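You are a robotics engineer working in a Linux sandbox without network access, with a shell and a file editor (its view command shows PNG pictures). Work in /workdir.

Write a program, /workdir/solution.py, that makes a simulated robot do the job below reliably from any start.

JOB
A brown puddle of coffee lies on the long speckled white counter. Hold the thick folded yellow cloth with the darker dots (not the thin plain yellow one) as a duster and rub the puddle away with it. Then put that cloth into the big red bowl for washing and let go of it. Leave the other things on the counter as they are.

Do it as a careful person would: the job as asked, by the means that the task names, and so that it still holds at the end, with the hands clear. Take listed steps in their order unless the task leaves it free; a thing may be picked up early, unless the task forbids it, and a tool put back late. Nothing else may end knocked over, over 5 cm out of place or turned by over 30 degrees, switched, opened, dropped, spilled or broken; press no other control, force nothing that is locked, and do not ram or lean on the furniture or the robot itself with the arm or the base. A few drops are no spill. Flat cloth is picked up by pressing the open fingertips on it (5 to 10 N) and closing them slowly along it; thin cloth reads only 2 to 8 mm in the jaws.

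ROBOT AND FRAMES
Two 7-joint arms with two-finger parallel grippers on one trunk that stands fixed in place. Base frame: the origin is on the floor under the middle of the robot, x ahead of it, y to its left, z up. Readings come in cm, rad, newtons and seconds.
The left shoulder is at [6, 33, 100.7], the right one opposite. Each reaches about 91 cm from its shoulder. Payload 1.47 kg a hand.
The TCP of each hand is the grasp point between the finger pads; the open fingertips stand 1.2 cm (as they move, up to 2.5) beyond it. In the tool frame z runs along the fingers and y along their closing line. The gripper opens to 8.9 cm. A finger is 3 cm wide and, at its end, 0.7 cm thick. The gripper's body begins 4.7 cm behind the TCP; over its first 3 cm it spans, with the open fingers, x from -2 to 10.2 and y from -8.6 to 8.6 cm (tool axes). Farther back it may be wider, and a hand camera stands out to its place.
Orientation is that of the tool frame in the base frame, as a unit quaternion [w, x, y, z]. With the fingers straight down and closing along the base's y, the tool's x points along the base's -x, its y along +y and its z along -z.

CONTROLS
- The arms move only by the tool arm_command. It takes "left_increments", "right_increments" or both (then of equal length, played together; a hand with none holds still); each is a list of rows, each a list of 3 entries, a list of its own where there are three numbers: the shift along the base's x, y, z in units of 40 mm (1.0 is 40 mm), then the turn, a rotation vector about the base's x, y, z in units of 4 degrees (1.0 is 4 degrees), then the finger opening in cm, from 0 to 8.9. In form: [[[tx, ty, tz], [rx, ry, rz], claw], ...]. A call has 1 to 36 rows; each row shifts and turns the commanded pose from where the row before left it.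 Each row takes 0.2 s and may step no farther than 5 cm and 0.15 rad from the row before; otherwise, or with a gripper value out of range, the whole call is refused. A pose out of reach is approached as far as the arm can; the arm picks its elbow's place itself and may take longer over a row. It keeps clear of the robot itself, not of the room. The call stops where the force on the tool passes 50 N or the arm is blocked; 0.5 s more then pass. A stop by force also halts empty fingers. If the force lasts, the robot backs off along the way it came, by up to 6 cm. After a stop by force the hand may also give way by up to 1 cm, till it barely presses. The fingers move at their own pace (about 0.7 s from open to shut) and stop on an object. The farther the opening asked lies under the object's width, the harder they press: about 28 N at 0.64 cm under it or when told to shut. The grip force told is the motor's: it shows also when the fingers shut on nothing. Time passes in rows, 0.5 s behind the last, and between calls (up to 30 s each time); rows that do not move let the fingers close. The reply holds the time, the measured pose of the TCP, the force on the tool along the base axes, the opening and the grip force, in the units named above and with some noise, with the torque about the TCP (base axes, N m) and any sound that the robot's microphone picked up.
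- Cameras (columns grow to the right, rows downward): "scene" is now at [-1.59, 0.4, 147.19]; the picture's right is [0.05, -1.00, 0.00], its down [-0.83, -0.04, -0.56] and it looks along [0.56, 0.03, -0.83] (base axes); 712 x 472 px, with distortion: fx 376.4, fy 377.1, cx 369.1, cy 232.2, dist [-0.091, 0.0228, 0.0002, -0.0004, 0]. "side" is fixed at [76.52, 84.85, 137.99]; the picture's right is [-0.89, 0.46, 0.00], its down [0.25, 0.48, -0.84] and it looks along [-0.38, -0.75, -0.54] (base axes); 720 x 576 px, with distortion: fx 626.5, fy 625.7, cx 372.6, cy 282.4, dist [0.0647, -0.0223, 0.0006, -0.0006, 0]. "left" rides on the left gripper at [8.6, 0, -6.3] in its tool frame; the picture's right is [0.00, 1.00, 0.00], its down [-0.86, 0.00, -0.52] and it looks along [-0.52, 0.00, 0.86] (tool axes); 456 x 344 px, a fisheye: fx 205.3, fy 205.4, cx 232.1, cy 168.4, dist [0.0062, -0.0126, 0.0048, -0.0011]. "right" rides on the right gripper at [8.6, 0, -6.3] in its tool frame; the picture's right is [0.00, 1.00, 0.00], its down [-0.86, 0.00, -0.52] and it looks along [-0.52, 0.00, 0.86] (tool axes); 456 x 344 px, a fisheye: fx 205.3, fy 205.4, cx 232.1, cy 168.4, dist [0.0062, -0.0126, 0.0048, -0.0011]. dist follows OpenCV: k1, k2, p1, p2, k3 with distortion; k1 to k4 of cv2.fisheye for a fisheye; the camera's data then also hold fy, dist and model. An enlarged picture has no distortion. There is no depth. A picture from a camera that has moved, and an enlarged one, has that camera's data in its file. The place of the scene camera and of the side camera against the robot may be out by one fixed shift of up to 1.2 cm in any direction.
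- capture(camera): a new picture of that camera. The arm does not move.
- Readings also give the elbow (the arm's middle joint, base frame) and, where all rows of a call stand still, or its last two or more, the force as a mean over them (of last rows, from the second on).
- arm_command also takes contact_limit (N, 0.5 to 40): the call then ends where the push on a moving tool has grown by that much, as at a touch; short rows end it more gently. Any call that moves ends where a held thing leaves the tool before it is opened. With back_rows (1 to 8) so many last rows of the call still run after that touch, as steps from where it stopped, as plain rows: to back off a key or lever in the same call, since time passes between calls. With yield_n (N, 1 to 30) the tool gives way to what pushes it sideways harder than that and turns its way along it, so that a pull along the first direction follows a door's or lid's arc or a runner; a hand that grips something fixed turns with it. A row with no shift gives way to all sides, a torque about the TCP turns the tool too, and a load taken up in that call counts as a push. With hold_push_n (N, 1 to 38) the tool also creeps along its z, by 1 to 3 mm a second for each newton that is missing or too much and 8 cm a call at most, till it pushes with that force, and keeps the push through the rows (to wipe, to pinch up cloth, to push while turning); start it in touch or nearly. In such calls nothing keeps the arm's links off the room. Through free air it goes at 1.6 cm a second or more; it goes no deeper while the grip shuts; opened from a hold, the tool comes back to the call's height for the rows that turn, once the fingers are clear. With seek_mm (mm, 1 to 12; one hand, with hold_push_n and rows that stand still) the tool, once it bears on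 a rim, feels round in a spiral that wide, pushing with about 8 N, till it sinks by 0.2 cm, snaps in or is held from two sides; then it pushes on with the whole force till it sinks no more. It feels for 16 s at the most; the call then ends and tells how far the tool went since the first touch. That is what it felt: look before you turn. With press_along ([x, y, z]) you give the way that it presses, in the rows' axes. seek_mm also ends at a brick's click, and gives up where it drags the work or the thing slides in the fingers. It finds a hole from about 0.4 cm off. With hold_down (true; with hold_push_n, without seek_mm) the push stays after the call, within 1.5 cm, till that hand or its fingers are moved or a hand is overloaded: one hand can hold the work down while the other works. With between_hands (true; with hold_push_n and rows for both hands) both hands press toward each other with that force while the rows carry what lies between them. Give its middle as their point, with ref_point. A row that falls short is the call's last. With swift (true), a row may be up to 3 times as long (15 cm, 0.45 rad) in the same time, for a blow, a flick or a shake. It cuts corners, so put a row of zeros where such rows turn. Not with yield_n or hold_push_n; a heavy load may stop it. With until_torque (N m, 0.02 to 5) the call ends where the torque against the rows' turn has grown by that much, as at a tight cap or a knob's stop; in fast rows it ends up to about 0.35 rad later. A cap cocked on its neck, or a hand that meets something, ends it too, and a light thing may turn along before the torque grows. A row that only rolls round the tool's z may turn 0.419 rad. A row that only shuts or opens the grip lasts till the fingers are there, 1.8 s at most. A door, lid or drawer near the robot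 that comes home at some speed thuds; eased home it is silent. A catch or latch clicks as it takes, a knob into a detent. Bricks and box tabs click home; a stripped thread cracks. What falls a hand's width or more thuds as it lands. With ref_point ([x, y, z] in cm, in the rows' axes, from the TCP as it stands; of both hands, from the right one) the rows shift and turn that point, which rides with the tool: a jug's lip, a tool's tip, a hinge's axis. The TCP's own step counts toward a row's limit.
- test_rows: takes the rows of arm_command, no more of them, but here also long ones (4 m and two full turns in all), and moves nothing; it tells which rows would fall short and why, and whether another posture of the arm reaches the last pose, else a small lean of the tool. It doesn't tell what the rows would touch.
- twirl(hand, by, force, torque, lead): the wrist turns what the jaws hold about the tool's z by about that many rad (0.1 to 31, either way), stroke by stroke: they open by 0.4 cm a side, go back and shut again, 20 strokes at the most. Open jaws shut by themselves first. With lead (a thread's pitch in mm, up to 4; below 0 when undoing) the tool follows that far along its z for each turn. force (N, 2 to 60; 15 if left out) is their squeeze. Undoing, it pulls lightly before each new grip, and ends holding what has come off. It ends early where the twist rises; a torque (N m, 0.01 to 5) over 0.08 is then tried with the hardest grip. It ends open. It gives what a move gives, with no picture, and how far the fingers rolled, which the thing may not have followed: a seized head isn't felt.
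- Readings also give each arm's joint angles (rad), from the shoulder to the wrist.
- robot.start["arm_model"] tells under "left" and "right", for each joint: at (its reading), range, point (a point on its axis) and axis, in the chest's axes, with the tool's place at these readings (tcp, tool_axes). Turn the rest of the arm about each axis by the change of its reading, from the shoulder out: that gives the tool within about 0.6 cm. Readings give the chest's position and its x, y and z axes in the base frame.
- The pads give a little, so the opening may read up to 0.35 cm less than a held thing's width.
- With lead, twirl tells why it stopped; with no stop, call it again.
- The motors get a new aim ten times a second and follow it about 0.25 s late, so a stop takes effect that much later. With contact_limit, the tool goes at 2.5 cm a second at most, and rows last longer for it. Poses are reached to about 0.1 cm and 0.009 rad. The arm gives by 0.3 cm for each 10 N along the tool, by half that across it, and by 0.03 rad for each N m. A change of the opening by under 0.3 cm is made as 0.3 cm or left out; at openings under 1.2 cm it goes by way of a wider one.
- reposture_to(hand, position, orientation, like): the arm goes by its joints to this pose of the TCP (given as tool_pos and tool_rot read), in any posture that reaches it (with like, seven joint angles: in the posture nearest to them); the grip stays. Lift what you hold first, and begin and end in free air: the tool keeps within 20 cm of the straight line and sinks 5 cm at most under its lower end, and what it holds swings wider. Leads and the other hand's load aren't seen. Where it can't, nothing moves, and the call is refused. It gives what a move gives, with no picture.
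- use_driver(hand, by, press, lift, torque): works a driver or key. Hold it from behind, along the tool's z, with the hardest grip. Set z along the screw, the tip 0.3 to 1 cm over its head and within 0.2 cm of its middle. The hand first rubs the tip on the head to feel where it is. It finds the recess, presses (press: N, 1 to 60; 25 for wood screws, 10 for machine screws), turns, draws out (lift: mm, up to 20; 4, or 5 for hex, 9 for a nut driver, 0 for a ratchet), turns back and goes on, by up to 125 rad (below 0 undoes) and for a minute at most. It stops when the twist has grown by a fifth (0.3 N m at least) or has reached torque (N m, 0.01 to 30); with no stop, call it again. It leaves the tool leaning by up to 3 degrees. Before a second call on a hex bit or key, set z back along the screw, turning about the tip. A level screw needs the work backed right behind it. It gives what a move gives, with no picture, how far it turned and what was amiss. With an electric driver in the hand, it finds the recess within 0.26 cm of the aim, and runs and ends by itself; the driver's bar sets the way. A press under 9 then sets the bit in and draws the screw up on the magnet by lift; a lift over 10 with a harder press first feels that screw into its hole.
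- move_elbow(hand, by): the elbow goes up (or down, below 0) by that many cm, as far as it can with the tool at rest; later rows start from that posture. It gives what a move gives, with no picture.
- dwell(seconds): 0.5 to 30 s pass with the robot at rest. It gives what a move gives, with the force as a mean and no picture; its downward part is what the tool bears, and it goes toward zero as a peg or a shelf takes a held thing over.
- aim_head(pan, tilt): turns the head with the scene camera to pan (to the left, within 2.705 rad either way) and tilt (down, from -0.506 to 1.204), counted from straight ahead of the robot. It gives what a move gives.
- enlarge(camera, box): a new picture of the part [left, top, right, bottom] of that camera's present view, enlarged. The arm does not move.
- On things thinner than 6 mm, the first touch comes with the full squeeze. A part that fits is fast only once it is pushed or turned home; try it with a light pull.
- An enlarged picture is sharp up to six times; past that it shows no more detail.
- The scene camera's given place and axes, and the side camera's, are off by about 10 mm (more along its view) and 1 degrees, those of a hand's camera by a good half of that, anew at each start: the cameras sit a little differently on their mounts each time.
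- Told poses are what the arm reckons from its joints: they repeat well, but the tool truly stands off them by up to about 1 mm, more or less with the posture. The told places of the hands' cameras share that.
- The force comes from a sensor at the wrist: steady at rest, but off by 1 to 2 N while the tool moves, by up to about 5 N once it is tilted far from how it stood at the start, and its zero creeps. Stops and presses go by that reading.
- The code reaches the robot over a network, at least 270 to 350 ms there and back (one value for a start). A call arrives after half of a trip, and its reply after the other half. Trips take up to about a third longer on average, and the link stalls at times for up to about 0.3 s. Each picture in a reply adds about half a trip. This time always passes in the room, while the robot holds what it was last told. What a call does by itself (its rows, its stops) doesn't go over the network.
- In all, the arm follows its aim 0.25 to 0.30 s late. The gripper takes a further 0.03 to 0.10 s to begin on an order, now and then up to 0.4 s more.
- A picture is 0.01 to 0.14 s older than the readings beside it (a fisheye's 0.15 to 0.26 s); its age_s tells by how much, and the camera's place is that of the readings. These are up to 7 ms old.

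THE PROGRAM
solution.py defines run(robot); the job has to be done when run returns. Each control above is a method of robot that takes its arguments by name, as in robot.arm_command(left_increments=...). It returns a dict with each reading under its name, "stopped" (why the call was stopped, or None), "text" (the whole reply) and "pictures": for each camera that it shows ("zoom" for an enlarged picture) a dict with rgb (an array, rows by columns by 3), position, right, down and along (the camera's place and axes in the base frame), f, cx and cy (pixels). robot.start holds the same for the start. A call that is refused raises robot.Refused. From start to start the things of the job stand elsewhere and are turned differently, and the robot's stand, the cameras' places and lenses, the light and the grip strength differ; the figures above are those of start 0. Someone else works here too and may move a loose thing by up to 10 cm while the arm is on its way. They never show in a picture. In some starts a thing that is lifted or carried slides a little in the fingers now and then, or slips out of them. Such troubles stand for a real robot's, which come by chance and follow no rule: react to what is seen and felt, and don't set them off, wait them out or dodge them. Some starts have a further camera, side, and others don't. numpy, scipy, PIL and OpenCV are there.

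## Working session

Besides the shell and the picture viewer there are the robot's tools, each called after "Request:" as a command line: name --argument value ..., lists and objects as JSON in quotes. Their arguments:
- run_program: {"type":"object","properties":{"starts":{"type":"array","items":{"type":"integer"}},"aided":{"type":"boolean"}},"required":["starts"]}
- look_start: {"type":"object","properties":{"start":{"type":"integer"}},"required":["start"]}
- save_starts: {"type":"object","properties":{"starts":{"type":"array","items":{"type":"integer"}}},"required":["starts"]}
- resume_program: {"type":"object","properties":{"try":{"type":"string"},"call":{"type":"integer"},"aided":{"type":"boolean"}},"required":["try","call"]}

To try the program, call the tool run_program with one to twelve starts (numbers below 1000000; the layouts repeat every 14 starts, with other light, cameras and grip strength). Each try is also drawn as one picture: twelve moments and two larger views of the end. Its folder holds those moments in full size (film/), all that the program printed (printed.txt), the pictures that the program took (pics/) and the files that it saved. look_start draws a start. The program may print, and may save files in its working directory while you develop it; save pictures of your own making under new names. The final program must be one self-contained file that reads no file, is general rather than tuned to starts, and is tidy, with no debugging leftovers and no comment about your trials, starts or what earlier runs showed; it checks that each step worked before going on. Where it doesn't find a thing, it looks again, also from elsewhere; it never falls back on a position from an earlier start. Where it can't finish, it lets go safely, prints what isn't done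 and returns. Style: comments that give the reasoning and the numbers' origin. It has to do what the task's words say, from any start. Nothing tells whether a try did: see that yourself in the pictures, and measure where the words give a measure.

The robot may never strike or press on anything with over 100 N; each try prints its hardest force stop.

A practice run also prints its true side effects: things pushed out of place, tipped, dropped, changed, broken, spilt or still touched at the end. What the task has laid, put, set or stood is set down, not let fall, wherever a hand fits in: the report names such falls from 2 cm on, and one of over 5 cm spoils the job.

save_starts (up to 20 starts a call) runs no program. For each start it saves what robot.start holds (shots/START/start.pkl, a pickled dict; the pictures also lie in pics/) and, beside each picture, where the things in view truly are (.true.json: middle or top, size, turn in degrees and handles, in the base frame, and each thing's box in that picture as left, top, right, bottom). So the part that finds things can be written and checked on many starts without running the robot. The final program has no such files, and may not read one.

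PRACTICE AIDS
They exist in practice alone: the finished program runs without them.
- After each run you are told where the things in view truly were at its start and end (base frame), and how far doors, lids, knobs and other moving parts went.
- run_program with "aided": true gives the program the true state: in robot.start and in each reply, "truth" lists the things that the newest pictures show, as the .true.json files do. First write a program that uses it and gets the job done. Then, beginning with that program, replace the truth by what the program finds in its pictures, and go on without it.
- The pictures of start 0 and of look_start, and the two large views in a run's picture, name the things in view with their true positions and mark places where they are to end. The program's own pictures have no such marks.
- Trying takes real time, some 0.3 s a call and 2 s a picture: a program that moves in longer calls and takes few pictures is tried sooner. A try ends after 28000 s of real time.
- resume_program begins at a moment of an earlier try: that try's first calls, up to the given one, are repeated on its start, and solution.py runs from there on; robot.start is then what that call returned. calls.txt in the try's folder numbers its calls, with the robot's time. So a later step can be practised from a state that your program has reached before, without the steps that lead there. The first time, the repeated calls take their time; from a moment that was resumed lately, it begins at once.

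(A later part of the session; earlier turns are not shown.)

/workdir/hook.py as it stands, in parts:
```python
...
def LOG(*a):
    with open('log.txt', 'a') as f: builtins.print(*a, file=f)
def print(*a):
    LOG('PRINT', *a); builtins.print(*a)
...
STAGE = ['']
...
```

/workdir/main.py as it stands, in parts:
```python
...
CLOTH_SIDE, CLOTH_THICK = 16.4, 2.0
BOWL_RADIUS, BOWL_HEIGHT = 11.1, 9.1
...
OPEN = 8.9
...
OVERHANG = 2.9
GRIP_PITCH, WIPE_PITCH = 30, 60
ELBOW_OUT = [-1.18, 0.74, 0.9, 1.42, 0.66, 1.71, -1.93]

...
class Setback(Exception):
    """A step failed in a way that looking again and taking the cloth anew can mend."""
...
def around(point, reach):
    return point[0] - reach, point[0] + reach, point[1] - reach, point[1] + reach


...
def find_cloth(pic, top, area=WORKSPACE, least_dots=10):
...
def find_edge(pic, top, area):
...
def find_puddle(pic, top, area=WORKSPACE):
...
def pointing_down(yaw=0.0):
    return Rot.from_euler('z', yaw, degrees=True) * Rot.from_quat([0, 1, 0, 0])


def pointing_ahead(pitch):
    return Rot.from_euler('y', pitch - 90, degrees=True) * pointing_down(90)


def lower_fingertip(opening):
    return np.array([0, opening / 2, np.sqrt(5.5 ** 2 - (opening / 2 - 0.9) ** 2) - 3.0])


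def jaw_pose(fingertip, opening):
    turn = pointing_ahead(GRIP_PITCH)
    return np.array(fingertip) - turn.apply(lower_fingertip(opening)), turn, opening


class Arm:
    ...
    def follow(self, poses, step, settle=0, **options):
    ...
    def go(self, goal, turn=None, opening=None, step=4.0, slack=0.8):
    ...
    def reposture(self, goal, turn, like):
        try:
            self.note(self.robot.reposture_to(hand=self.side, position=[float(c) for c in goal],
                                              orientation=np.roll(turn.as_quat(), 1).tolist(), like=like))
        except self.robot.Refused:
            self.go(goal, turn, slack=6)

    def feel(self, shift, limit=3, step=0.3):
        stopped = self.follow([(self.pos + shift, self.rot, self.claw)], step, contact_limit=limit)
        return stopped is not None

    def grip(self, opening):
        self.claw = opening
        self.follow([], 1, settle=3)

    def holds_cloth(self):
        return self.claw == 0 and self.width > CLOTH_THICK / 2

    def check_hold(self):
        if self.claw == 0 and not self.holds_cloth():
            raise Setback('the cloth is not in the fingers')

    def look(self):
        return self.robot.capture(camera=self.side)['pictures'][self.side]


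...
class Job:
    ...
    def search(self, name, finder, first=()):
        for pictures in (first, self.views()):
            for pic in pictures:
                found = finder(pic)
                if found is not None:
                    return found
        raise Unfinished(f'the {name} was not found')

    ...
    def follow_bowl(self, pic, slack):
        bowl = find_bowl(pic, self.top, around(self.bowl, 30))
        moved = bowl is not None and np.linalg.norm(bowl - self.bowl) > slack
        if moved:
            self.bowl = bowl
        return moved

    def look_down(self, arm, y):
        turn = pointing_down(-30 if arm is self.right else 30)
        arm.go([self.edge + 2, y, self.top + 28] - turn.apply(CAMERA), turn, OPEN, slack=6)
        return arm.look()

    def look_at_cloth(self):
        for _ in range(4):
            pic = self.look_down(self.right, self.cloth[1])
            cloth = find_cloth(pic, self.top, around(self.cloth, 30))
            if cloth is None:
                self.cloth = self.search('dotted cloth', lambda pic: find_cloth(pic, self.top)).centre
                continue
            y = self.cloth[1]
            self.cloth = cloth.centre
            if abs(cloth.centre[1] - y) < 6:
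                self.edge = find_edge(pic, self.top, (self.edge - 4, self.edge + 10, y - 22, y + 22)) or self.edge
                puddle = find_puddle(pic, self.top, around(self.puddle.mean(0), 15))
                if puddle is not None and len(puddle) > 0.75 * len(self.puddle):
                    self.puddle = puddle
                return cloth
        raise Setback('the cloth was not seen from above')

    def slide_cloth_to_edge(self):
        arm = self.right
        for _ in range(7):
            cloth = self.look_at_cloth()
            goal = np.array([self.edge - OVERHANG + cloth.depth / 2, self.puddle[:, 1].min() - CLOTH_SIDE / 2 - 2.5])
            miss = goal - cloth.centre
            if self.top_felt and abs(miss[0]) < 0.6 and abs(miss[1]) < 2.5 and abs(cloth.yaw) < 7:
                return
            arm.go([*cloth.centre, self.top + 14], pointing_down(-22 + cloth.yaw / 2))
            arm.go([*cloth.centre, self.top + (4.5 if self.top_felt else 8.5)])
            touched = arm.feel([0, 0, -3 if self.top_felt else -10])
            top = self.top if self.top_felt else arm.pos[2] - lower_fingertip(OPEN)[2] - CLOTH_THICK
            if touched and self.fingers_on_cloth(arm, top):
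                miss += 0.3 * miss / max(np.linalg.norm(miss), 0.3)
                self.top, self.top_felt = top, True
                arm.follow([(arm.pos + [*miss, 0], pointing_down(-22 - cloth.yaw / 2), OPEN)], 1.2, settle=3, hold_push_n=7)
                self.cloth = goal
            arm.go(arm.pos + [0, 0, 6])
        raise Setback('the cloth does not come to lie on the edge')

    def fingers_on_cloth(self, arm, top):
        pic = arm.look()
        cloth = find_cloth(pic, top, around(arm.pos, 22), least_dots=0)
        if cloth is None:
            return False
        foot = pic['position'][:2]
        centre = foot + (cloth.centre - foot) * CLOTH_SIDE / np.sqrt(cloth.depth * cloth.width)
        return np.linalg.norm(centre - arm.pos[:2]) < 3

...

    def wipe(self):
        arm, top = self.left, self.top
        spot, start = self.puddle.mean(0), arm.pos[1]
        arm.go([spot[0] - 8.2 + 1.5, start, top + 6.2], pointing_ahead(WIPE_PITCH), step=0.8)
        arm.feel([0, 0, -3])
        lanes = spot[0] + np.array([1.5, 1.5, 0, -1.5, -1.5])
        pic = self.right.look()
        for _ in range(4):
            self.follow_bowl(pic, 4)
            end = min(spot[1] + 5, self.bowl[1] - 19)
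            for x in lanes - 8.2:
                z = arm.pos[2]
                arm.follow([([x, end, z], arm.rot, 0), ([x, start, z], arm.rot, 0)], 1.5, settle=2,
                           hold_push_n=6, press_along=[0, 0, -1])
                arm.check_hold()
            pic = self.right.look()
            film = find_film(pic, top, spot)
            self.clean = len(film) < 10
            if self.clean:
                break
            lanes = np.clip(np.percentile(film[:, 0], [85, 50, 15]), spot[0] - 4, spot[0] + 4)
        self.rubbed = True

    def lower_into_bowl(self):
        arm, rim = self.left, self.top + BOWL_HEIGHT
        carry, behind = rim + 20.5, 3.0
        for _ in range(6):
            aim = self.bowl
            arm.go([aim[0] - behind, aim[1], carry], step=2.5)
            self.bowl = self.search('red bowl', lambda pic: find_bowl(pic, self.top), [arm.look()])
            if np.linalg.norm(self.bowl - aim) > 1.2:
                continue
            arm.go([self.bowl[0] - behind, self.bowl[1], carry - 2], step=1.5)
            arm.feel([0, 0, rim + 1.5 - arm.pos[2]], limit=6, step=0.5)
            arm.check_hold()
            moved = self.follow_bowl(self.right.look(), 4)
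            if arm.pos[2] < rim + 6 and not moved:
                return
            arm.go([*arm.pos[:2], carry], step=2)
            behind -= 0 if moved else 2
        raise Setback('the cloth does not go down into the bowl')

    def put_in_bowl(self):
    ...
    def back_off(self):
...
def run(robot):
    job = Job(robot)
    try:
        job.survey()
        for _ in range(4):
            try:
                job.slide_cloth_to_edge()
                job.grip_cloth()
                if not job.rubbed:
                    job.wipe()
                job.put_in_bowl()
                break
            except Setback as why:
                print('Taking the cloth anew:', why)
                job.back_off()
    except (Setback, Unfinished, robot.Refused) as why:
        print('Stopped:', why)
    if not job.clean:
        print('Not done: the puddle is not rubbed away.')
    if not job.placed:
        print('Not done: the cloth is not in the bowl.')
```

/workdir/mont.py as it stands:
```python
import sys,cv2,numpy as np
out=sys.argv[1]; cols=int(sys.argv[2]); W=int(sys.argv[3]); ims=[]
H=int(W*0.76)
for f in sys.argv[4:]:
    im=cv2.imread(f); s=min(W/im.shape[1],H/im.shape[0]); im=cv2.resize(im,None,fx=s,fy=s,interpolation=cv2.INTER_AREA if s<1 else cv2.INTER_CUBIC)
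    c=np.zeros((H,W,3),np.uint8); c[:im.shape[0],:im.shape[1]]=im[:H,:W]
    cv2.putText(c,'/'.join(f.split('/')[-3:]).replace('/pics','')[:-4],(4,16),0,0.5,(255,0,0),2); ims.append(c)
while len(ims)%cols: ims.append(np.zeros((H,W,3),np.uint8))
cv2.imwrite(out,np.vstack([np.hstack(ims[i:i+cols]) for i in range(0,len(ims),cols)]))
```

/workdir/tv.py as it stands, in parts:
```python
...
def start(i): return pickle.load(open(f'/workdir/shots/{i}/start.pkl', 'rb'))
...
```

Request:
resume_program --try "013_start1003" --call 19

```text
start 1003: the program ran to its end; ended at 92 s after 115 calls; force stops 0; side effects: none; picture: runs/015_start1003/film.png
truly, at the start (base frame, cm): folded cleaning cloth middle [53.5, -52.5, 81.0], turned -80.0 degrees; drip bowl middle [51.4, 40.6, 84.5], turned -85.0 degrees; worn toothbrush head middle [75.8, 8.0, 99.2], turned -90.0 degrees; electric toothbrush button middle [74.3, 8.0, 89.0], slid to -0.0 (shut 0.0, open 0.3)
truly, at the end (base frame, cm): folded cleaning cloth middle [46.4, -22.3, 81.0], turned -89.0 degrees; drip bowl middle [51.4, 40.6, 84.5], turned -85.0 degrees; comb middle [71.0, -51.5, 80.2], turned -92.0 degrees; bangle middle [72.0, -33.8, 80.8], turned 180.0 degrees; toothbrush middle [77.8, -44.6, 80.8], turned -88.0 degrees; folded glasses middle [74.0, -23.0, 82.1], turned -100.0 degrees; ultraviolet steriliser start button middle [87.9, -42.5, 83.3], slid to -0.0 (shut 0.0, open 0.3); wax warmer dial middle [83.4, -62.0, 84.5], turned to -0.0 degrees (shut 0.0, open 180.0); fabric plasters box middle [70.1, -11.9, 85.0], turned -89.0 degrees; worn toothbrush head middle [75.8, 8.0, 99.2], turned -90.0 degrees; wax pot middle [74.5, -73.5, 83.1], turned -90.0 degrees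; wax pot handle middle [79.7, -73.5, 85.6], turned to -90.0 degrees (shut -90.0, open 90.0); electric toothbrush button middle [74.3, 8.0, 89.0], slid to -0.0 (shut 0.0, open 0.3); ultrasonic cleaner start button middle [85.3, -19.5, 85.5], slid to -0.0 (shut 0.0, open 0.3); measuring jug middle [72.4, -4.8, 85.8], turned 20.0 degrees; ultraviolet steriliser lid middle [95.7, -39.0, 86.3], turned to -0.0 degrees (shut 0.0, open 105.0)
truly, parts that move: electric toothbrush button slides from 0 (shut) to 3 (open) mm: -0 at the start, -0 to -0 on the way, -0 at the end; wax warmer dial turns from 0 (shut) to 180 (open) degrees: -0 at the start, -0 to -0 on the way, -0 at the end; wax pot handle turns from -90 (shut) to 90 (open) degrees: -90 at the start, -90 to -90 on the way, -90 at the end; counter top right drawer slides from 0 (shut) to 550 (open) mm: 0 at the start, 0 to 0 on the way, 0 at the end; ultraviolet steriliser start button slides from 0 (shut) to 3 (open) mm: -0 at the start, -0 to -0 on the way, -0 at the end; roller heater switch turns from -9 (shut) to 9 (open) degrees: -9 at the start, -9 to -9 on the way, -9 at the end; counter top middle drawer slides from 0 (shut) to 550 (open) mm: 0 at the start, 0 to 0 on the way, 0 at the end; ultrasonic cleaner start button slides from 0 (shut) to 3 (open) mm: -0 at the start, -0 to -0 on the way, -0 at the end
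[1.943, -0.874, -2.164, 1.271, 0.545, 1.749, -1.855] [18.9, -54.1, 117.29]
edge 36 back 7 yaw 0 ok to -22
edge 36 back 4.5 yaw 0 ok to -22
edge 36 back 1 yaw 0 ok to -24
edge 36 back 7 yaw -15 ok to -28
edge 41 back 7 yaw 0 ok to -24
edge 41 back 4.5 yaw 0 ok to -28
edge 41 back 1 yaw 0 ok to -32
edge 41 back 7 yaw -15 ok to -30
[-1.148, 0.826, 0.864, 1.264, 0.625, 1.789, -1.897] [19.4, -53.1, 118.09]
edge 36 back 7 yaw 0 ok to -20
edge 36 back 4.5 yaw 0 ok to -20
edge 36 back 1 yaw 0 ok to -20
edge 36 back 7 yaw -15 ok to -20
edge 41 back 7 yaw 0 ok to -20
edge 41 back 4.5 yaw 0 ok to -20
edge 41 back 1 yaw 0 ok to -22
edge 41 back 7 yaw -15 ok to -26
```

```bash
cd /workdir && sed -n 22,36p runs/013_start1004/calls.txt; cat main.py > solution.py; cat >> solution.py <<'EOF'

def run(robot):
    L = Arm(robot, 'left'); L.claw = 0
    print(robot.start['left_grasp_force'], L.width, L.pos)
    for i in range(8):
        s = L.follow([(L.pos + [0.9, 0.3, 3], L.rot, 0)], 1.0)
        r = robot.capture(camera='right')
        t = r['truth']; t = t['things'] if isinstance(t, dict) else t
        print(L.pos, L.width, s, [(a['centre'], a['tilt']) for a in t if a['name'] == 'folded cleaning cloth'])
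        if s: break
EOF
```

```text
22 47.7 s arm_command
23 49.4 s arm_command
24 49.7 s capture
25 56.7 s arm_command
26 63.5 s arm_command
27 70.4 s arm_command
28 77.2 s arm_command
29 84.0 s arm_command
30 84.3 s capture
31 87.3 s arm_command
32 90.1 s arm_command
33 92.0 s arm_command
34 95.6 s arm_command
35 100.3 s arm_command
36 100.6 s capture
```

Request:
resume_program --try "013_start1004" --call 30 --aided true

```text
start 1004: the program ran to its end; ended at 103 s after 16 calls; force stops 0; side effects: folded cloth is still touched; picture: runs/016_start1004/film.png
truly, at the start (base frame, cm): folded cleaning cloth middle [49.5, -26.7, 81.0], turned -166.0 degrees; drip bowl middle [53.8, 28.2, 84.5], turned -178.0 degrees; worn toothbrush head middle [75.8, 13.0, 99.2], turned -90.0 degrees
truly, at the end (base frame, cm): folded cleaning cloth middle [53.5, -15.4, 101.3], turned -174.0 degrees; drip bowl middle [53.8, 28.2, 84.5], turned -178.0 degrees; comb middle [71.0, -46.5, 80.2], turned -92.0 degrees; fabric plasters box middle [70.1, -6.9, 85.0], turned -89.0 degrees; bangle middle [72.0, -28.8, 80.8], turned 180.0 degrees; toothbrush middle [77.8, -39.6, 80.8], turned -88.0 degrees; folded glasses middle [74.0, -18.0, 82.1], turned -100.0 degrees; measuring jug middle [72.4, 0.2, 85.8], turned 20.0 degrees; wax warmer dial middle [83.4, -57.0, 84.5], turned to -0.0 degrees (shut 0.0, open 180.0); ultraviolet steriliser start button middle [87.9, -37.5, 83.3], slid to -0.0 (shut 0.0, open 0.3); worn toothbrush head middle [75.8, 13.0, 99.2], turned -90.0 degrees; ultrasonic cleaner start button middle [85.3, -14.5, 85.5], slid to -0.0 (shut 0.0, open 0.3); wax pot middle [74.5, -68.5, 83.1], turned -90.0 degrees; electric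 toothbrush button middle [74.3, 13.0, 89.0], slid to -0.0 (shut 0.0, open 0.3); wax pot handle middle [79.7, -68.5, 85.6], turned to -90.0 degrees (shut -90.0, open 90.0); electric toothbrush middle [76.0, 13.0, 87.8], turned -90.0 degrees
truly, parts that move: ultrasonic cleaner start button slides from 0 (shut) to 3 (open) mm: -0 at the start, -0 to -0 on the way, -0 at the end; counter top middle drawer slides from 0 (shut) to 550 (open) mm: 0 at the start, 0 to 0 on the way, 0 at the end; electric toothbrush button slides from 0 (shut) to 3 (open) mm: -0 at the start, -0 to -0 on the way, -0 at the end; wax warmer dial turns from 0 (shut) to 180 (open) degrees: -0 at the start, -0 to -0 on the way, -0 at the end; wax pot handle turns from -90 (shut) to 90 (open) degrees: -90 at the start, -90 to -90 on the way, -90 at the end; ultraviolet steriliser lid turns from 0 (shut) to 105 (open) degrees: -0 at the start, -0 to -0 on the way, -0 at the end; ultraviolet steriliser start button slides from 0 (shut) to 3 (open) mm: -0 at the start, -0 to -0 on the way, -0 at the end
21.9 2.0 [ 45.34 -18.13  85.61]
[ 46.07 -17.82  88.21] 2.0 None [([52.0, -17.7, 85.0], 28)]
[ 46.88 -17.52  91.16] 2.0 None [([52.0, -17.3, 86.2], 53)]
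[ 47.77 -17.25  94.26] 2.0 None [([51.2, -17.0, 87.1], 66)]
[ 48.64 -16.89  97.21] 2.0 None [([49.9, -16.8, 89.6], 82)]
[ 49.53 -16.54 100.23] 2.0 None [([51.0, -16.4, 92.3], 81)]
[ 50.4  -16.27 103.26] 2.0 None [([51.8, -16.1, 95.3], 81)]
[ 51.35 -15.93 106.18] 2.0 None [([52.7, -15.8, 98.3], 81)]
[ 52.18 -15.61 109.21] 2.0 None [([53.5, -15.4, 101.3], 81)]
```

```bash
cd /workdir && cat main.py > solution.py; cat >> solution.py <<'EOF'

def run(robot):
    L = Arm(robot, 'left'); L.claw = 0
    def rep(s):
        r = robot.capture(camera='right')
        t = r['truth']; t = t['things'] if isinstance(t, dict) else t
        print(L.pos, L.width, s, [(a['centre'], a['tilt']) for a in t if a['name'] == 'folded cleaning cloth'])
    p0 = L.pos.copy()
    for goal, step in (([53.1, -18.1, 109.6], 2), ([53.1, -6.5, 109.6], 1), ([53.1, -6.5, 109.6], 2), ([53.1, -6.5, 109.6], 2)):
        s = L.follow([(goal, L.rot, 0)], step); rep(s)
        if s: break
        s = L.follow([([53, -18.1, 100], L.rot, 0), ([53, -18.1, 96], L.rot, 0), (p0 + [0, 0, 0.5], L.rot, 0)], 1); rep(s)
        if s: break
EOF
```

```text
(no output)
```

Request:
resume_program --try "013_start1004" --call 30 --aided true

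```text
start 1004: the program ran to its end; ended at 88 s after 2 calls; force stops 0; side effects: none; picture: runs/017_start1004/film.png
truly, at the start (base frame, cm): folded cleaning cloth middle [49.5, -26.7, 81.0], turned -166.0 degrees; drip bowl middle [53.8, 28.2, 84.5], turned -178.0 degrees; worn toothbrush head middle [75.8, 13.0, 99.2], turned -90.0 degrees
truly, at the end (base frame, cm): folded cleaning cloth middle [63.6, -17.9, 82.8], turned -1.0 degrees; drip bowl middle [53.8, 28.2, 84.5], turned -178.0 degrees; fabric plasters box middle [70.2, -6.9, 85.0], turned -88.0 degrees; comb middle [71.0, -46.5, 80.2], turned -92.0 degrees; folded glasses middle [74.1, -18.0, 82.1], turned -99.0 degrees; bangle middle [72.0, -28.8, 80.8], turned 180.0 degrees; toothbrush middle [77.8, -39.6, 80.8], turned -88.0 degrees; measuring jug middle [72.4, 0.2, 85.8], turned 20.0 degrees; wax warmer dial middle [83.4, -57.0, 84.5], turned to -0.0 degrees (shut 0.0, open 180.0); ultraviolet steriliser start button middle [87.9, -37.5, 83.3], slid to -0.0 (shut 0.0, open 0.3); ultrasonic cleaner start button middle [85.3, -14.5, 85.5], slid to -0.0 (shut 0.0, open 0.3); worn toothbrush head middle [75.8, 13.0, 99.2], turned -90.0 degrees; wax pot middle [74.5, -68.5, 83.1], turned -90.0 degrees; electric toothbrush button middle [74.3, 13.0, 89.0], slid to -0.0 (shut 0.0, open 0.3); electric toothbrush middle [76.0, 13.0, 87.8], turned -90.0 degrees; ultraviolet steriliser lid middle [95.7, -34.0, 86.3], turned to -0.0 degrees (shut 0.0, open 105.0)
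truly, parts that move: counter top middle drawer slides from 0 (shut) to 550 (open) mm: 0 at the start, 0 to 0 on the way, 0 at the end; wax warmer dial turns from 0 (shut) to 180 (open) degrees: -0 at the start, -0 to -0 on the way, -0 at the end; ultraviolet steriliser start button slides from 0 (shut) to 3 (open) mm: -0 at the start, -0 to -0 on the way, -0 at the end; ultrasonic cleaner start button slides from 0 (shut) to 3 (open) mm: -0 at the start, -0 to -0 on the way, -0 at the end; electric toothbrush button slides from 0 (shut) to 3 (open) mm: -0 at the start, -0 to -0 on the way, -0 at the end; ultraviolet steriliser lid turns from 0 (shut) to 105 (open) degrees: -0 at the start, -0 to -0 on the way, -0 at the end
[ 51.63 -18.17 105.13] 0.0 stopped in row 11 (left hand): the held thing left the tool; the commanded pose is now the measured one [([63.6, -17.9, 82.9], 180)]
```

```bash
cd /workdir && ls runs/013_start1004/pics/*.png | tr '\n' ' '; ls runs/017_start1004/pics/*.png runs/017_start1004/film | tr '\n' ' '
```

```text
runs/013_start1004/pics/000_left.png runs/013_start1004/pics/000_right.png runs/013_start1004/pics/000_scene.png runs/013_start1004/pics/000_side.png runs/013_start1004/pics/002_right.png runs/013_start1004/pics/008_right.png runs/013_start1004/pics/013_right.png runs/013_start1004/pics/014_left.png runs/013_start1004/pics/022_right.png runs/013_start1004/pics/032_right.png runs/013_start1004/pics/043_right.png runs/013_start1004/pics/051_right.png runs/013_start1004/pics/056_right.png runs/013_start1004/pics/061_right.png runs/013_start1004/pics/062_left.png runs/013_start1004/pics/070_right.png runs/013_start1004/pics/083_right.png runs/013_start1004/pics/088_right.png runs/013_start1004/pics/093_right.png runs/013_start1004/pics/094_left.png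 runs/013_start1004/pics/101_right.png runs/013_start1004/pics/109_left.png runs/013_start1004/pics/113_right.png runs/013_start1004/pics/118_left.png runs/017_start1004/pics/045_right.png runs/017_start1004/pics/047_right.png  runs/017_start1004/film: 00_84s.png 01_84s.png 02_84s.png 03_84s.png 04_84s.png 05_84s.png 06_88s.png 07_88s.png 08_88s.png 09_88s.png 10_88s.png 11_88s.png 
```

```bash
cd /workdir && p=runs/013_start1004/pics; python3 mont.py v/a.png 3 456 $p/051_right.png $p/056_right.png $p/061_right.png $p/070_right.png $p/083_right.png runs/017_start1004/pics/047_right.png
```

```text
(no output)
```

View /workdir/v/a.png

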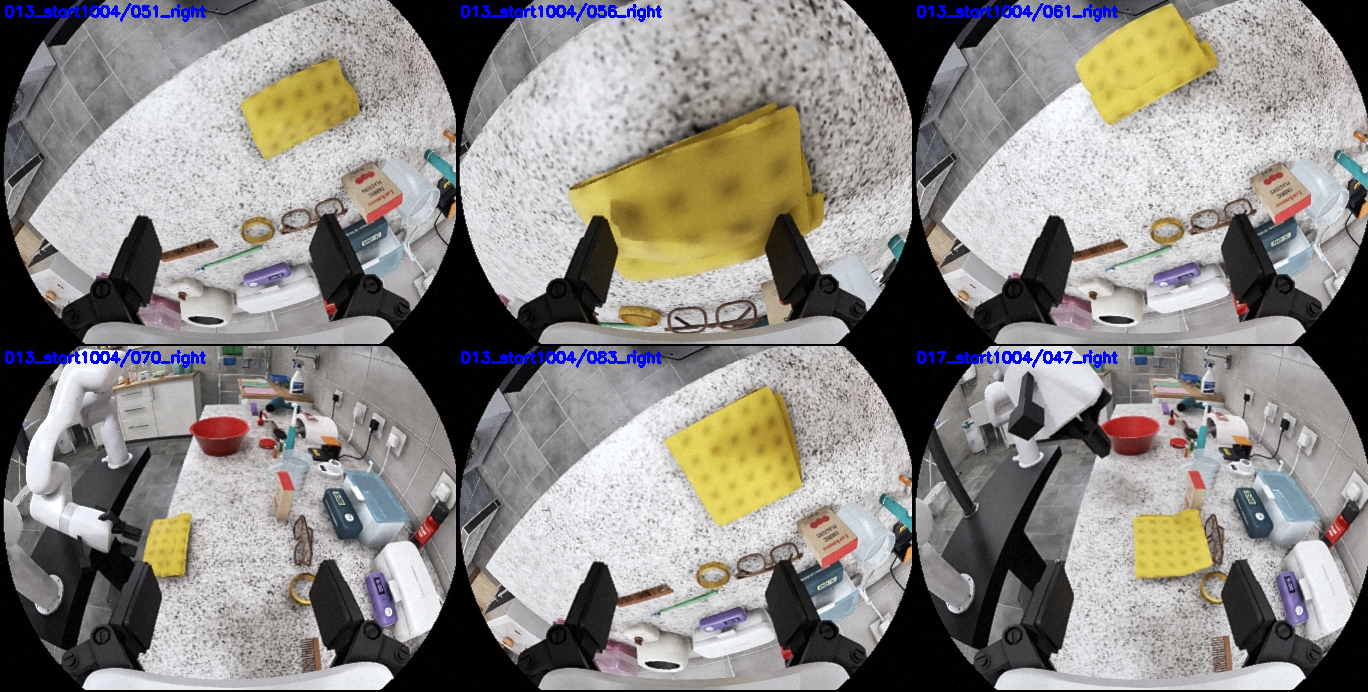

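```bash
cd /workdir && python3 - <<'EOF'
s = open('main.py').read()
def rep(a, b):
    global s
    assert s.count(a) == 1, a
    s = s.replace(a, b)
rep("ELBOW_OUT = [-1.18, 0.74, 0.9, 1.42, 0.66, 1.71, -1.93]", "ELBOW_OUT = [1.95, -0.8, -2.2, 1.35, 0.6, 1.73, -1.9]")
rep('''def jaw_pose(fingertip, opening):
    turn = pointing_ahead(GRIP_PITCH)
''', '''def jaw_pose(fingertip, opening, yaw=0):
    turn = pointing_ahead(GRIP_PITCH, yaw)
''')
rep('''def pointing_ahead(pitch):
    return Rot.from_euler('y', pitch - 90, degrees=True) * pointing_down(90)
''', '''def pointing_ahead(pitch, yaw=0):
    return Rot.from_euler('yz', [pitch - 90, yaw], degrees=True) * pointing_down(90)
''')
a = s.index("    def look_at_cloth(self):"); b = s.index("    def wipe(self):")
s = s[:a] + '''    def look_at_cloth(self):
        for _ in range(4):
            y = self.cloth[1]
            pic = self.look_down(self.right, min(y, 10))
            cloth = find_cloth(pic, self.top, around(self.cloth, 30), least_dots=5)
            if cloth is None:
                self.cloth = self.search('dotted cloth', lambda pic: find_cloth(pic, self.top)).centre
                continue
            self.cloth = cloth.centre
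            if abs(cloth.centre[1] - y) < 6:
                self.edge = find_edge(pic, self.top, (self.edge - 4, self.edge + 10, y - 22, y + 22)) or self.edge
                puddle = find_puddle(pic, self.top, around(self.puddle.mean(0), 15))
                if puddle is not None and len(puddle) > 0.75 * len(self.puddle):
                    self.puddle = puddle
                return cloth
        raise Setback('the cloth was not seen from above')

    def slide_cloth_to_edge(self):
        arm, length = self.right, CLOTH_SIDE
        for _ in range(7):
            cloth = self.look_at_cloth()
            far = cloth.centre[0] + cloth.depth / 2
            if far - cloth.depth > self.edge or cloth.depth > length - 2:
                length = cloth.depth
            y = min(self.puddle[:, 1].min() - CLOTH_SIDE / 2 - 2.5, self.bowl[1] - 24)
            miss = np.array([self.edge - OVERHANG + length - far, y - cloth.centre[1]])
            if self.top_felt and abs(miss[0]) < 0.6 and abs(miss[1]) < 2.5 and abs(cloth.yaw) < 7:
                return cloth
            x = max(min(cloth.centre[0], self.edge + 16), far - cloth.depth + 4, self.edge + 3)
            above = 4.5 if self.top_felt and cloth.flat else 8.5
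            arm.go([x, cloth.centre[1], self.top + 14], pointing_down(-22 + cloth.yaw / 2))
            arm.go([x, cloth.centre[1], self.top + above])
            touched = arm.feel([0, 0, -1.5 - above])
            top = self.top if self.top_felt else arm.pos[2] - lower_fingertip(OPEN)[2] - CLOTH_THICK
            under = find_cloth(arm.look(), top, around(arm.pos, 22), least_dots=0)
            if touched and under is not None and np.linalg.norm(under.centre - cloth.centre) < 3:
                miss += 0.3 * miss / max(np.linalg.norm(miss), 0.3)
                self.top, self.top_felt = top, True
                arm.follow([(arm.pos + [*miss, 0], pointing_down(-22 - cloth.yaw / 2), OPEN)], 1.2, settle=3, hold_push_n=7)
                self.cloth = cloth.centre + miss
            arm.go(arm.pos + [0, 0, 6])
        raise Setback('the cloth does not come to lie on the edge')

    def grip_cloth(self, cloth):
        arm, top, y = self.left, self.top, cloth.centre[1]
        gap = 7.0 if cloth.flat else OPEN
        self.follow_bowl(arm.look(), 0)
        sideways = Rot.from_euler('x', 75, degrees=True) * pointing_down(-90)
        self.right.reposture([self.edge + 8, y - 22, top + 30], sideways, ELBOW_OUT)
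        self.right.go([self.edge + 17, y - 22, top + 27], sideways, slack=6)
        arm.go([self.edge - 5, y + 14, top + 25], pointing_ahead(90), gap)
        arm.go([self.edge - 8, y + 3, top + 17], pointing_ahead(50, -15), step=3)
        arm.go(*jaw_pose([self.edge - 7, y, top - 2.7], gap, -15), step=3)
        now = find_cloth(self.right.look(), top, around(cloth.centre, 25), least_dots=0)
        if now is None or np.linalg.norm(now.centre - cloth.centre) > 2.5 or abs(now.yaw) > 12:
            raise Setback('the cloth has been moved')
        arm.go(*jaw_pose([self.edge - 2, y, top - 2.7], gap), step=1)
        if not arm.feel([4, 0, 0]):
            raise Setback("the counter's edge was not felt")
        edge = (arm.pos + arm.rot.apply(lower_fingertip(gap)))[0]
        arm.follow([jaw_pose([edge - 0.4, y, top - 2.4], gap), jaw_pose([edge - 0.4, y, top + 1.0], gap - 2.4),
                    jaw_pose([edge + 0.8, y, top + 1.4], gap - 3.8), jaw_pose([edge + 0.8, y, top + 1.5], gap - 5)], 0.6)
        arm.grip(0)
        arm.check_hold()

''' + s[b:]
rep('''        pic = arm.look()
        self.follow_bowl(pic, 0)
        cloth = find_cloth(pic, self.top + 5, around(self.bowl, 25), least_dots=0)
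        self.placed = cloth is not None and np.linalg.norm(cloth.centre - self.bowl) < BOWL_RADIUS / 2
        if not self.placed:
            raise Setback('the cloth is not in the bowl')
''', '''        self.look_into_bowl()
        if not self.placed:
            raise Setback('the cloth is not in the bowl')

    def look_into_bowl(self):
        pic = self.left.look()
        self.follow_bowl(pic, 0)
        cloth = find_cloth(pic, self.top + 5, around(self.bowl, 30), least_dots=0)
        self.placed = cloth is not None and np.linalg.norm(cloth.centre - self.bowl) < BOWL_RADIUS / 2
        return cloth

    def recover(self):
        arm = self.left
        if self.rubbed and not arm.holds_cloth() and arm.pos[2] > self.top + 8:
            self.cloth = arm.pos[:2]
            if self.bowl[1] - arm.pos[1] < 26:
                arm.go([*arm.pos[:2], self.top + 30], opening=4.0)
                arm.go([self.bowl[0] - 4.5, self.bowl[1] - 5, self.top + 30], pointing_ahead(WIPE_PITCH))
                self.look_into_bowl()
                self.right.look()
                if self.placed:
                    return
        self.back_off()
''')
rep('''        for _ in range(4):
            try:
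                job.slide_cloth_to_edge()
                job.grip_cloth()
''', '''        for _ in range(6):
            try:
                job.grip_cloth(job.slide_cloth_to_edge())
''')
rep('''                job.put_in_bowl()
                break
            except Setback as why:
                print('Taking the cloth anew:', why)
                job.back_off()
''', '''                job.put_in_bowl()
            except Setback as why:
                print('Setback:', why)
                job.recover()
            if job.placed:
                break
''')
open('main.py', 'w').write(s)
EOF
cat > drop.py <<'EOF'

# ---- emulated slip: opens the jaws once at a chosen part of the carry
DROP = dict(done=False)
def TAMPER(robot, name, kw):
    if name != 'arm_command' or DROP['done'] or 'left_increments' not in kw or STAGE[-1] != DROP_STAGE: return None
    rng = np.random.default_rng(int(robot.start['pictures']['scene']['rgb'].sum()))
    rows = kw['left_increments']; f = rng.uniform(*DROP_RANGE); k = int(f * len(rows)); DROP['done'] = True
    rows = rows[:k] + [[r[0], r[1], 3.6] for r in rows[k:k + 3]]
    rows += [[[0, 0, 0], [0, 0, 0], 3.6]] * 3 + [[[0, 0, 0], [0, 0, 0], 0]] * 3
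    rep = dict(robot.arm_command(left_increments=rows)); rep['stopped'] = 'the held thing left the tool'
    builtins.print('DROP f=%.2f' % f, rep['left_tool_pos']); LOG('DROP', f)
    return rep
EOF
(cat main.py hook.py drop.py; echo "DROP_STAGE, DROP_RANGE = 'lower_into_bowl', (0.15, 0.75)") > solution.py; python3 -c "import solution"
cat > res.sh <<'EOF'
#!/bin/bash
# last pictures of the given run
python3 mont.py v/a.png $2 $3 $(for d in runs/$1_start*; do ls $d/film/11_*.png; done)
EOF
chmod +x res.sh
```

```text
(no output)
```

Request:
run_program --starts '[1003,1005,1006,1007,1008,1009]' --aided true

```text
start 1003: the program ran to its end; ended at 158 s after 78 calls; force stops 0; side effects: folded cloth was dropped, not set down; folded cleaning cloth was let fall 21 cm into its place; picture: runs/018_start1003/film.png
truly, at the start (base frame, cm): folded cleaning cloth middle [53.5, -52.5, 81.0], turned -80.0 degrees; drip bowl middle [51.4, 40.6, 84.5], turned -85.0 degrees; worn toothbrush head middle [75.8, 8.0, 99.2], turned -90.0 degrees; electric toothbrush button middle [74.3, 8.0, 89.0], slid to -0.0 (shut 0.0, open 0.3)
truly, at the end (base frame, cm): folded cleaning cloth middle [47.4, 7.7, 81.0], turned -93.0 degrees; drip bowl middle [51.4, 40.6, 84.5], turned -85.0 degrees; worn toothbrush head middle [75.8, 8.0, 99.2], turned -90.0 degrees; electric toothbrush button middle [74.3, 8.0, 89.0], slid to -0.0 (shut 0.0, open 0.3); measuring jug middle [72.4, -4.8, 85.8], turned 20.0 degrees; fabric plasters box middle [70.1, -11.9, 85.0], turned -89.0 degrees; electric toothbrush middle [76.0, 8.0, 87.8], turned -90.0 degrees; rechargeable battery middle [73.5, 15.0, 82.4], turned -90.0 degrees; powder compact lid middle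 [72.0, 24.5, 81.5], turned to -0.0 degrees (shut 0.0, open 115.0); rechargeable battery middle [76.5, 20.0, 82.4], turned -90.0 degrees; powder compact middle [72.0, 24.5, 80.5], turned -100.0 degrees; folded glasses middle [74.0, -23.0, 82.1], turned -100.0 degrees; nail tip holder middle [79.0, 22.5, 81.3], turned -99.0 degrees; counter top middle drawer middle [70.9, -7.0, 65.1], slid to 0.0 (shut 0.0, open 55.0)
truly, parts that move: electric toothbrush button slides from 0 (shut) to 3 (open) mm: -0 at the start, -0 to -0 on the way, -0 at the end; wax warmer dial turns from 0 (shut) to 180 (open) degrees: -0 at the start, -0 to -0 on the way, -0 at the end; wax pot handle turns from -90 (shut) to 90 (open) degrees: -90 at the start, -90 to -90 on the way, -90 at the end; counter top right drawer slides from 0 (shut) to 550 (open) mm: 0 at the start, 0 to 0 on the way, 0 at the end; ultraviolet steriliser start button slides from 0 (shut) to 3 (open) mm: -0 at the start, -0 to -0 on the way, -0 at the end; counter top middle drawer slides from 0 (shut) to 550 (open) mm: 0 at the start, 0 to 0 on the way, 0 at the end; ultrasonic cleaner start button slides from 0 (shut) to 3 (open) mm: -0 at the start, -0 to -0 on the way, -0 at the end; ultraviolet steriliser lid turns from 0 (shut) to 105 (open) degrees: -0 at the start, -0 to -0 on the way, -0 at the end
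DROP f=0.35 [51.26, 12.27, 109.41]
Setback: the cloth is not in the fingers
Setback: the right hand did not get to [48.  8. 94.]: out of reach
Setback: the right hand did not get to [48.  8. 94.]: out of reach
Setback: the right hand did not get to [47.  7. 94.]: out of reach
Setback: the right hand did not get to [48.  8. 94.]: out of reach
Setback: the right hand did not get to [47.  8. 94.]: out of reach
Not done: the cloth is not in the bowl.

start 1005: the program ran to its end; ended at 214 s after 103 calls; force stops 0; side effects: folded cloth was dropped, not set down; folded cleaning cloth was let fall 18 cm into its place; picture: runs/018_start1005/film.png
truly, at the start (base frame, cm): folded cleaning cloth middle [53.0, -39.0, 81.0], turned -143.0 degrees; drip bowl middle [52.0, 36.5, 84.5], turned -83.0 degrees; fabric plasters box middle [70.1, -6.9, 85.0], turned -89.0 degrees; worn toothbrush head middle [75.8, 13.0, 99.2], turned -90.0 degrees
truly, at the end (base frame, cm): folded cleaning cloth middle [51.0, 10.3, 82.9], turned -138.0 degrees; drip bowl middle [52.0, 36.6, 84.5], turned -83.0 degrees; worn toothbrush head middle [75.8, 13.0, 99.2], turned -90.0 degrees; electric toothbrush button middle [74.3, 13.0, 89.0], slid to -0.0 (shut 0.0, open 0.3); measuring jug middle [72.4, 0.3, 85.8], turned 20.0 degrees; fabric plasters box middle [70.1, -6.9, 85.0], turned -89.0 degrees; electric toothbrush middle [76.0, 13.0, 87.8], turned -90.0 degrees; rechargeable battery middle [73.5, 20.0, 82.4], turned -90.0 degrees; powder compact lid middle [72.0, 29.5, 81.5], turned to -0.0 degrees (shut 0.0, open 115.0); rechargeable battery middle [76.5, 25.0, 82.4], turned -90.0 degrees; powder compact middle [72.0, 29.5, 80.5], turned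 -100.0 degrees; folded glasses middle [74.0, -18.0, 82.1], turned -100.0 degrees; nail tip holder middle [79.0, 27.5, 81.3], turned -99.0 degrees; counter top middle drawer middle [70.9, -2.0, 65.1], slid to 0.0 (shut 0.0, open 55.0); ultrasonic cleaner start button middle [85.3, -14.5, 85.5], slid to -0.0 (shut 0.0, open 0.3)
truly, parts that move: wax warmer dial turns from 0 (shut) to 180 (open) degrees: -0 at the start, -0 to -0 on the way, -0 at the end; ultraviolet steriliser start button slides from 0 (shut) to 3 (open) mm: -0 at the start, -0 to -0 on the way, -0 at the end; wax pot handle turns from -90 (shut) to 90 (open) degrees: -90 at the start, -90 to -90 on the way, -90 at the end; ultrasonic cleaner start button slides from 0 (shut) to 3 (open) mm: -0 at the start, -0 to -0 on the way, -0 at the end; counter top right drawer slides from 0 (shut) to 550 (open) mm: 0 at the start, 0 to 0 on the way, 0 at the end; ultraviolet steriliser lid turns from 0 (shut) to 105 (open) degrees: -0 at the start, -0 to -0 on the way, -0 at the end; counter top middle drawer slides from 0 (shut) to 550 (open) mm: 0 at the start, 0 to 0 on the way, 0 at the end; electric toothbrush button slides from 0 (shut) to 3 (open) mm: -0 at the start, -0 to -0 on the way, -0 at the end
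DROP f=0.53 [49.83, 23.96, 109.49]
Setback: the cloth is not in the fingers
Setback: the right hand did not get to [52. 11. 94.]: out of reach
Setback: the right hand did not get to [52. 11. 94.]: out of reach
Setback: the right hand did not get to [52. 11. 94.]: out of reach
Setback: the right hand did not get to [52. 11. 94.]: out of reach
Setback: the right hand did not get to [52. 11. 94.]: out of reach
Not done: the cloth is not in the bowl.

start 1006: the program ran to its end; ended at 186 s after 86 calls; force stops 0; side effects: drip bowl was pushed out of place; picture: runs/018_start1006/film.png
truly, at the start (base frame, cm): folded cleaning cloth middle [44.6, -27.2, 81.0], turned 66.0 degrees; drip bowl middle [49.0, 23.0, 84.5], turned 180.0 degrees; worn toothbrush head middle [70.8, 13.0, 99.2], turned -90.0 degrees; electric toothbrush button middle [69.3, 13.0, 89.0], slid to -0.0 (shut 0.0, open 0.3); electric toothbrush middle [71.0, 13.0, 87.8], turned -90.0 degrees
truly, at the end (base frame, cm): folded cleaning cloth middle [52.3, 27.7, 83.5], turned 90.0 degrees; drip bowl middle [52.9, 26.6, 84.5], turned 170.0 degrees; worn toothbrush head middle [70.8, 13.0, 99.2], turned -90.0 degrees; bangle middle [67.0, -28.8, 80.8], turned 180.0 degrees; comb middle [66.0, -46.5, 80.2], turned -92.0 degrees; electric toothbrush button middle [69.3, 13.0, 89.0], slid to -0.0 (shut 0.0, open 0.3); toothbrush middle [72.8, -39.6, 80.8], turned -88.0 degrees; powder compact lid middle [67.0, 29.5, 81.5], turned to -0.0 degrees (shut 0.0, open 115.0); rechargeable battery middle [68.5, 20.0, 82.4], turned -90.0 degrees; folded glasses middle [69.0, -18.0, 82.1], turned -100.0 degrees; electric toothbrush middle [71.0, 13.0, 87.8], turned -90.0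 degrees; powder compact middle [67.0, 29.5, 80.5], turned -100.0 degrees; rechargeable battery middle [71.5, 25.0, 82.4], turned -90.0 degrees; ultraviolet steriliser start button middle [82.9, -37.5, 83.3], slid to -0.0 (shut 0.0, open 0.3); nail tip holder middle [74.0, 27.5, 81.3], turned -99.0 degrees; fabric plasters box middle [65.1, -6.9, 85.0], turned -89.0 degrees
truly, parts that move: electric toothbrush button slides from 0 (shut) to 3 (open) mm: -0 at the start, -0 to -0 on the way, -0 at the end; ultrasonic cleaner start button slides from 0 (shut) to 3 (open) mm: -0 at the start, -0 to -0 on the way, -0 at the end; ultraviolet steriliser start button slides from 0 (shut) to 3 (open) mm: -0 at the start, -0 to -0 on the way, -0 at the end; counter top middle drawer slides from 0 (shut) to 550 (open) mm: 0 at the start, 0 to 0 on the way, 0 at the end; wax warmer dial turns from 0 (shut) to 180 (open) degrees: -0 at the start, -0 to -0 on the way, -0 at the end; wax pot handle turns from -90 (shut) to 90 (open) degrees: -90 at the start, -90 to -90 on the way, -90 at the end; ultraviolet steriliser lid turns from 0 (shut) to 105 (open) degrees: -0 at the start, -0 to -0 on the way, -0 at the end; powder compact lid turns from 0 (shut) to 115 (open) degrees: -0 at the start, -0 to -0 on the way, -0 at the end
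DROP f=0.59 [46.7, 17.13, 109.48]
Setback: the cloth is not in the fingers

start 1007: the program ran to its end; ended at 621 s after 372 calls; force stops 0; side effects: none; picture: runs/018_start1007/film.png
truly, at the start (base frame, cm): folded cleaning cloth middle [48.7, -32.5, 81.0], turned -6.0 degrees; drip bowl middle [54.0, 18.0, 84.5], turned 180.0 degrees; worn toothbrush head middle [75.8, 8.0, 99.2], turned -90.0 degrees; electric toothbrush button middle [74.3, 8.0, 89.0], slid to -0.0 (shut 0.0, open 0.3)
truly, at the end (base frame, cm): folded cleaning cloth middle [43.5, -22.4, 79.2], turned 0.0 degrees; drip bowl middle [54.0, 18.0, 84.5], turned 180.0 degrees; fabric plasters box middle [70.1, -11.9, 85.0], turned -89.0 degrees; folded glasses middle [74.0, -23.0, 82.1], turned -100.0 degrees; bangle middle [72.0, -33.8, 80.8], turned 180.0 degrees; measuring jug middle [72.4, -4.8, 85.8], turned 20.0 degrees; counter top middle drawer middle [70.9, -7.0, 65.1], slid to 0.0 (shut 0.0, open 55.0); ultrasonic cleaner start button middle [85.3, -19.5, 85.5], slid to -0.0 (shut 0.0, open 0.3); comb middle [71.0, -51.5, 80.2], turned -92.0 degrees; toothbrush middle [77.8, -44.6, 80.8], turned -88.0 degrees; electric toothbrush button middle [74.3, 8.0, 89.0], slid to -0.0 (shut 0.0, open 0.3); worn toothbrush head middle [75.8, 8.0, 99.2], turned -90.0 degrees; electric toothbrush middle [76.0, 8.0, 87.8], turned -90.0 degrees
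truly, parts that move: electric toothbrush button slides from 0 (shut) to 3 (open) mm: -0 at the start, -0 to -0 on the way, -0 at the end; ultrasonic cleaner start button slides from 0 (shut) to 3 (open) mm: -0 at the start, -0 to -0 on the way, -0 at the end; counter top middle drawer slides from 0 (shut) to 550 (open) mm: 0 at the start, 0 to 0 on the way, 0 at the end; wax warmer dial turns from 0 (shut) to 180 (open) degrees: -0 at the start, -0 to -0 on the way, -0 at the end; wax pot handle turns from -90 (shut) to 90 (open) degrees: -90 at the start, -90 to -90 on the way, -90 at the end; ultraviolet steriliser lid turns from 0 (shut) to 105 (open) degrees: -0 at the start, -0 to -0 on the way, -0 at the end; ultraviolet steriliser start button slides from 0 (shut) to 3 (open) mm: -0 at the start, -0 to -0 on the way, -0 at the end; powder compact lid turns from 0 (shut) to 115 (open) degrees: -0 at the start, -0 to -0 on the way, -0 at the end
DROP f=0.41 [51.61, 5.78, 109.45]
Setback: the cloth is not in the fingers
Setback: the cloth does not come to lie on the edge
Setback: the cloth does not come to lie on the edge
Setback: the cloth does not come to lie on the edge
Setback: the cloth does not come to lie on the edge
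Setback: the cloth does not come to lie on the edge
Not done: the cloth is not in the bowl.

start 1008: the program ran to its end; ended at 208 s after 101 calls; force stops 0; side effects: folded cloth was dropped, not set down; folded cleaning cloth was let fall 21 cm into its place; picture: runs/018_start1008/film.png
truly, at the start (base frame, cm): folded cleaning cloth middle [52.3, -37.7, 81.0], turned 95.0 degrees; drip bowl middle [51.1, 35.8, 84.5], turned 109.0 degrees; worn toothbrush head middle [75.8, 18.0, 99.2], turned -90.0 degrees
truly, at the end (base frame, cm): folded cleaning cloth middle [47.2, 15.1, 81.0], turned 85.0 degrees; drip bowl middle [51.1, 35.8, 84.5], turned 109.0 degrees; fabric plasters box middle [70.1, -1.9, 85.0], turned -89.0 degrees; worn toothbrush head middle [75.8, 18.0, 99.2], turned -90.0 degrees; measuring jug middle [72.5, 5.2, 85.8], turned 20.0 degrees; electric toothbrush button middle [74.3, 18.0, 89.0], slid to -0.0 (shut 0.0, open 0.3); electric toothbrush middle [76.0, 18.0, 87.8], turned -90.0 degrees; rechargeable battery middle [73.5, 25.0, 82.4], turned -90.0 degrees; folded glasses middle [74.0, -13.0, 82.1], turned -100.0 degrees; rechargeable battery middle [76.5, 30.0, 82.4], turned -90.0 degrees; powder compact lid middle [72.0, 34.5, 81.5], turned to -0.0 degrees (shut 0.0, open 115.0); powder compact middle [72.0, 34.5, 80.5], turned -100.0 degrees; counter top middle drawer middle [70.9, 3.0, 65.1], slid to 0.0 (shut 0.0, open 55.0); ultrasonic cleaner start button middle [85.3, -9.5, 85.5], slid to -0.0 (shut 0.0, open 0.3); bangle middle [72.0, -23.8, 80.8], turned 180.0 degrees; nail tip holder middle [79.0, 32.5, 81.3], turned -99.0 degrees
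truly, parts that move: wax warmer dial turns from 0 (shut) to 180 (open) degrees: -0 at the start, -0 to -0 on the way, -0 at the end; wax pot handle turns from -90 (shut) to 90 (open) degrees: -90 at the start, -90 to -90 on the way, -90 at the end; counter top right drawer slides from 0 (shut) to 550 (open) mm: 0 at the start, 0 to 0 on the way, 0 at the end; ultrasonic cleaner start button slides from 0 (shut) to 3 (open) mm: -0 at the start, -0 to -0 on the way, -0 at the end; ultraviolet steriliser lid turns from 0 (shut) to 105 (open) degrees: -0 at the start, -0 to -0 on the way, -0 at the end; counter top middle drawer slides from 0 (shut) to 550 (open) mm: 0 at the start, 0 to 0 on the way, 0 at the end; electric toothbrush button slides from 0 (shut) to 3 (open) mm: -0 at the start, -0 to -0 on the way, -0 at the end; ultraviolet steriliser start button slides from 0 (shut) to 3 (open) mm: -0 at the start, -0 to -0 on the way, -0 at the end
DROP f=0.45 [50.17, 20.5, 109.37]
Setback: the cloth is not in the fingers
Setback: the right hand did not get to [48. 15. 94.]: out of reach
Setback: the right hand did not get to [48. 15. 94.]: out of reach
Setback: the right hand did not get to [48. 15. 94.]: out of reach
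Setback: the right hand did not get to [48. 15. 94.]: out of reach
Setback: the right hand did not get to [48. 15. 94.]: out of reach
Not done: the cloth is not in the bowl.

start 1009: the program ran to its end; ended at 203 s after 95 calls; force stops 0; side effects: folded cloth was dropped, not set down; folded cleaning cloth was let fall 18 cm into its place; picture: runs/018_start1009/film.png
truly, at the start (base frame, cm): folded cleaning cloth middle [52.3, -37.0, 81.0], turned -56.0 degrees; drip bowl middle [50.6, 39.3, 84.5], turned -78.0 degrees; worn toothbrush head middle [75.8, 13.0, 99.2], turned -90.0 degrees; electric toothbrush button middle [74.3, 13.0, 89.0], slid to -0.0 (shut 0.0, open 0.3)
truly, at the end (base frame, cm): folded cleaning cloth middle [46.4, 19.0, 81.5], turned -78.0 degrees; drip bowl middle [50.6, 39.3, 84.5], turned -78.0 degrees; worn toothbrush head middle [75.8, 13.0, 99.2], turned -90.0 degrees; electric toothbrush button middle [74.3, 13.0, 89.0], slid to -0.0 (shut 0.0, open 0.3); measuring jug middle [72.4, 0.2, 85.8], turned 20.0 degrees; fabric plasters box middle [70.1, -6.9, 85.0], turned -89.0 degrees; electric toothbrush middle [76.0, 13.0, 87.8], turned -90.0 degrees; rechargeable battery middle [73.5, 20.0, 82.4], turned -90.0 degrees; powder compact lid middle [72.0, 29.5, 81.5], turned to -0.0 degrees (shut 0.0, open 115.0); rechargeable battery middle [76.5, 25.0, 82.4], turned -90.0 degrees; powder compact middle [72.0, 29.5, 80.5], turned -100.0 degrees; folded glasses middle [74.0, -18.0, 82.1], turned -100.0 degrees; nail tip holder middle [79.0, 27.5, 81.3], turned -99.0 degrees; counter top middle drawer middle [70.9, -2.0, 65.1], slid to 0.0 (shut 0.0, open 55.0)
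truly, parts that move: electric toothbrush button slides from 0 (shut) to 3 (open) mm: -0 at the start, -0 to -0 on the way, -0 at the end; wax warmer dial turns from 0 (shut) to 180 (open) degrees: -0 at the start, -0 to -0 on the way, -0 at the end; ultraviolet steriliser start button slides from 0 (shut) to 3 (open) mm: -0 at the start, -0 to -0 on the way, -0 at the end; wax pot handle turns from -90 (shut) to 90 (open) degrees: -90 at the start, -90 to -90 on the way, -90 at the end; ultrasonic cleaner start button slides from 0 (shut) to 3 (open) mm: -0 at the start, -0 to -0 on the way, -0 at the end; counter top right drawer slides from 0 (shut) to 550 (open) mm: 0 at the start, 0 to 0 on the way, 0 at the end; counter top middle drawer slides from 0 (shut) to 550 (open) mm: 0 at the start, 0 to 0 on the way, 0 at the end; ultraviolet steriliser lid turns from 0 (shut) to 105 (open) degrees: -0 at the start, -0 to -0 on the way, -0 at the end
DROP f=0.74 [48.07, 32.63, 109.66]
Setback: the cloth is not in the fingers
Setback: the right hand did not get to [47. 19. 94.]: out of reach
Setback: the right hand did not get to [47. 19. 94.]: out of reach
Setback: the right hand did not get to [47. 19. 94.]: out of reach
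Setback: the right hand did not get to [47. 19. 94.]: out of reach
Setback: the right hand did not get to [47. 19. 94.]: out of reach
Not done: the cloth is not in the bowl.
```

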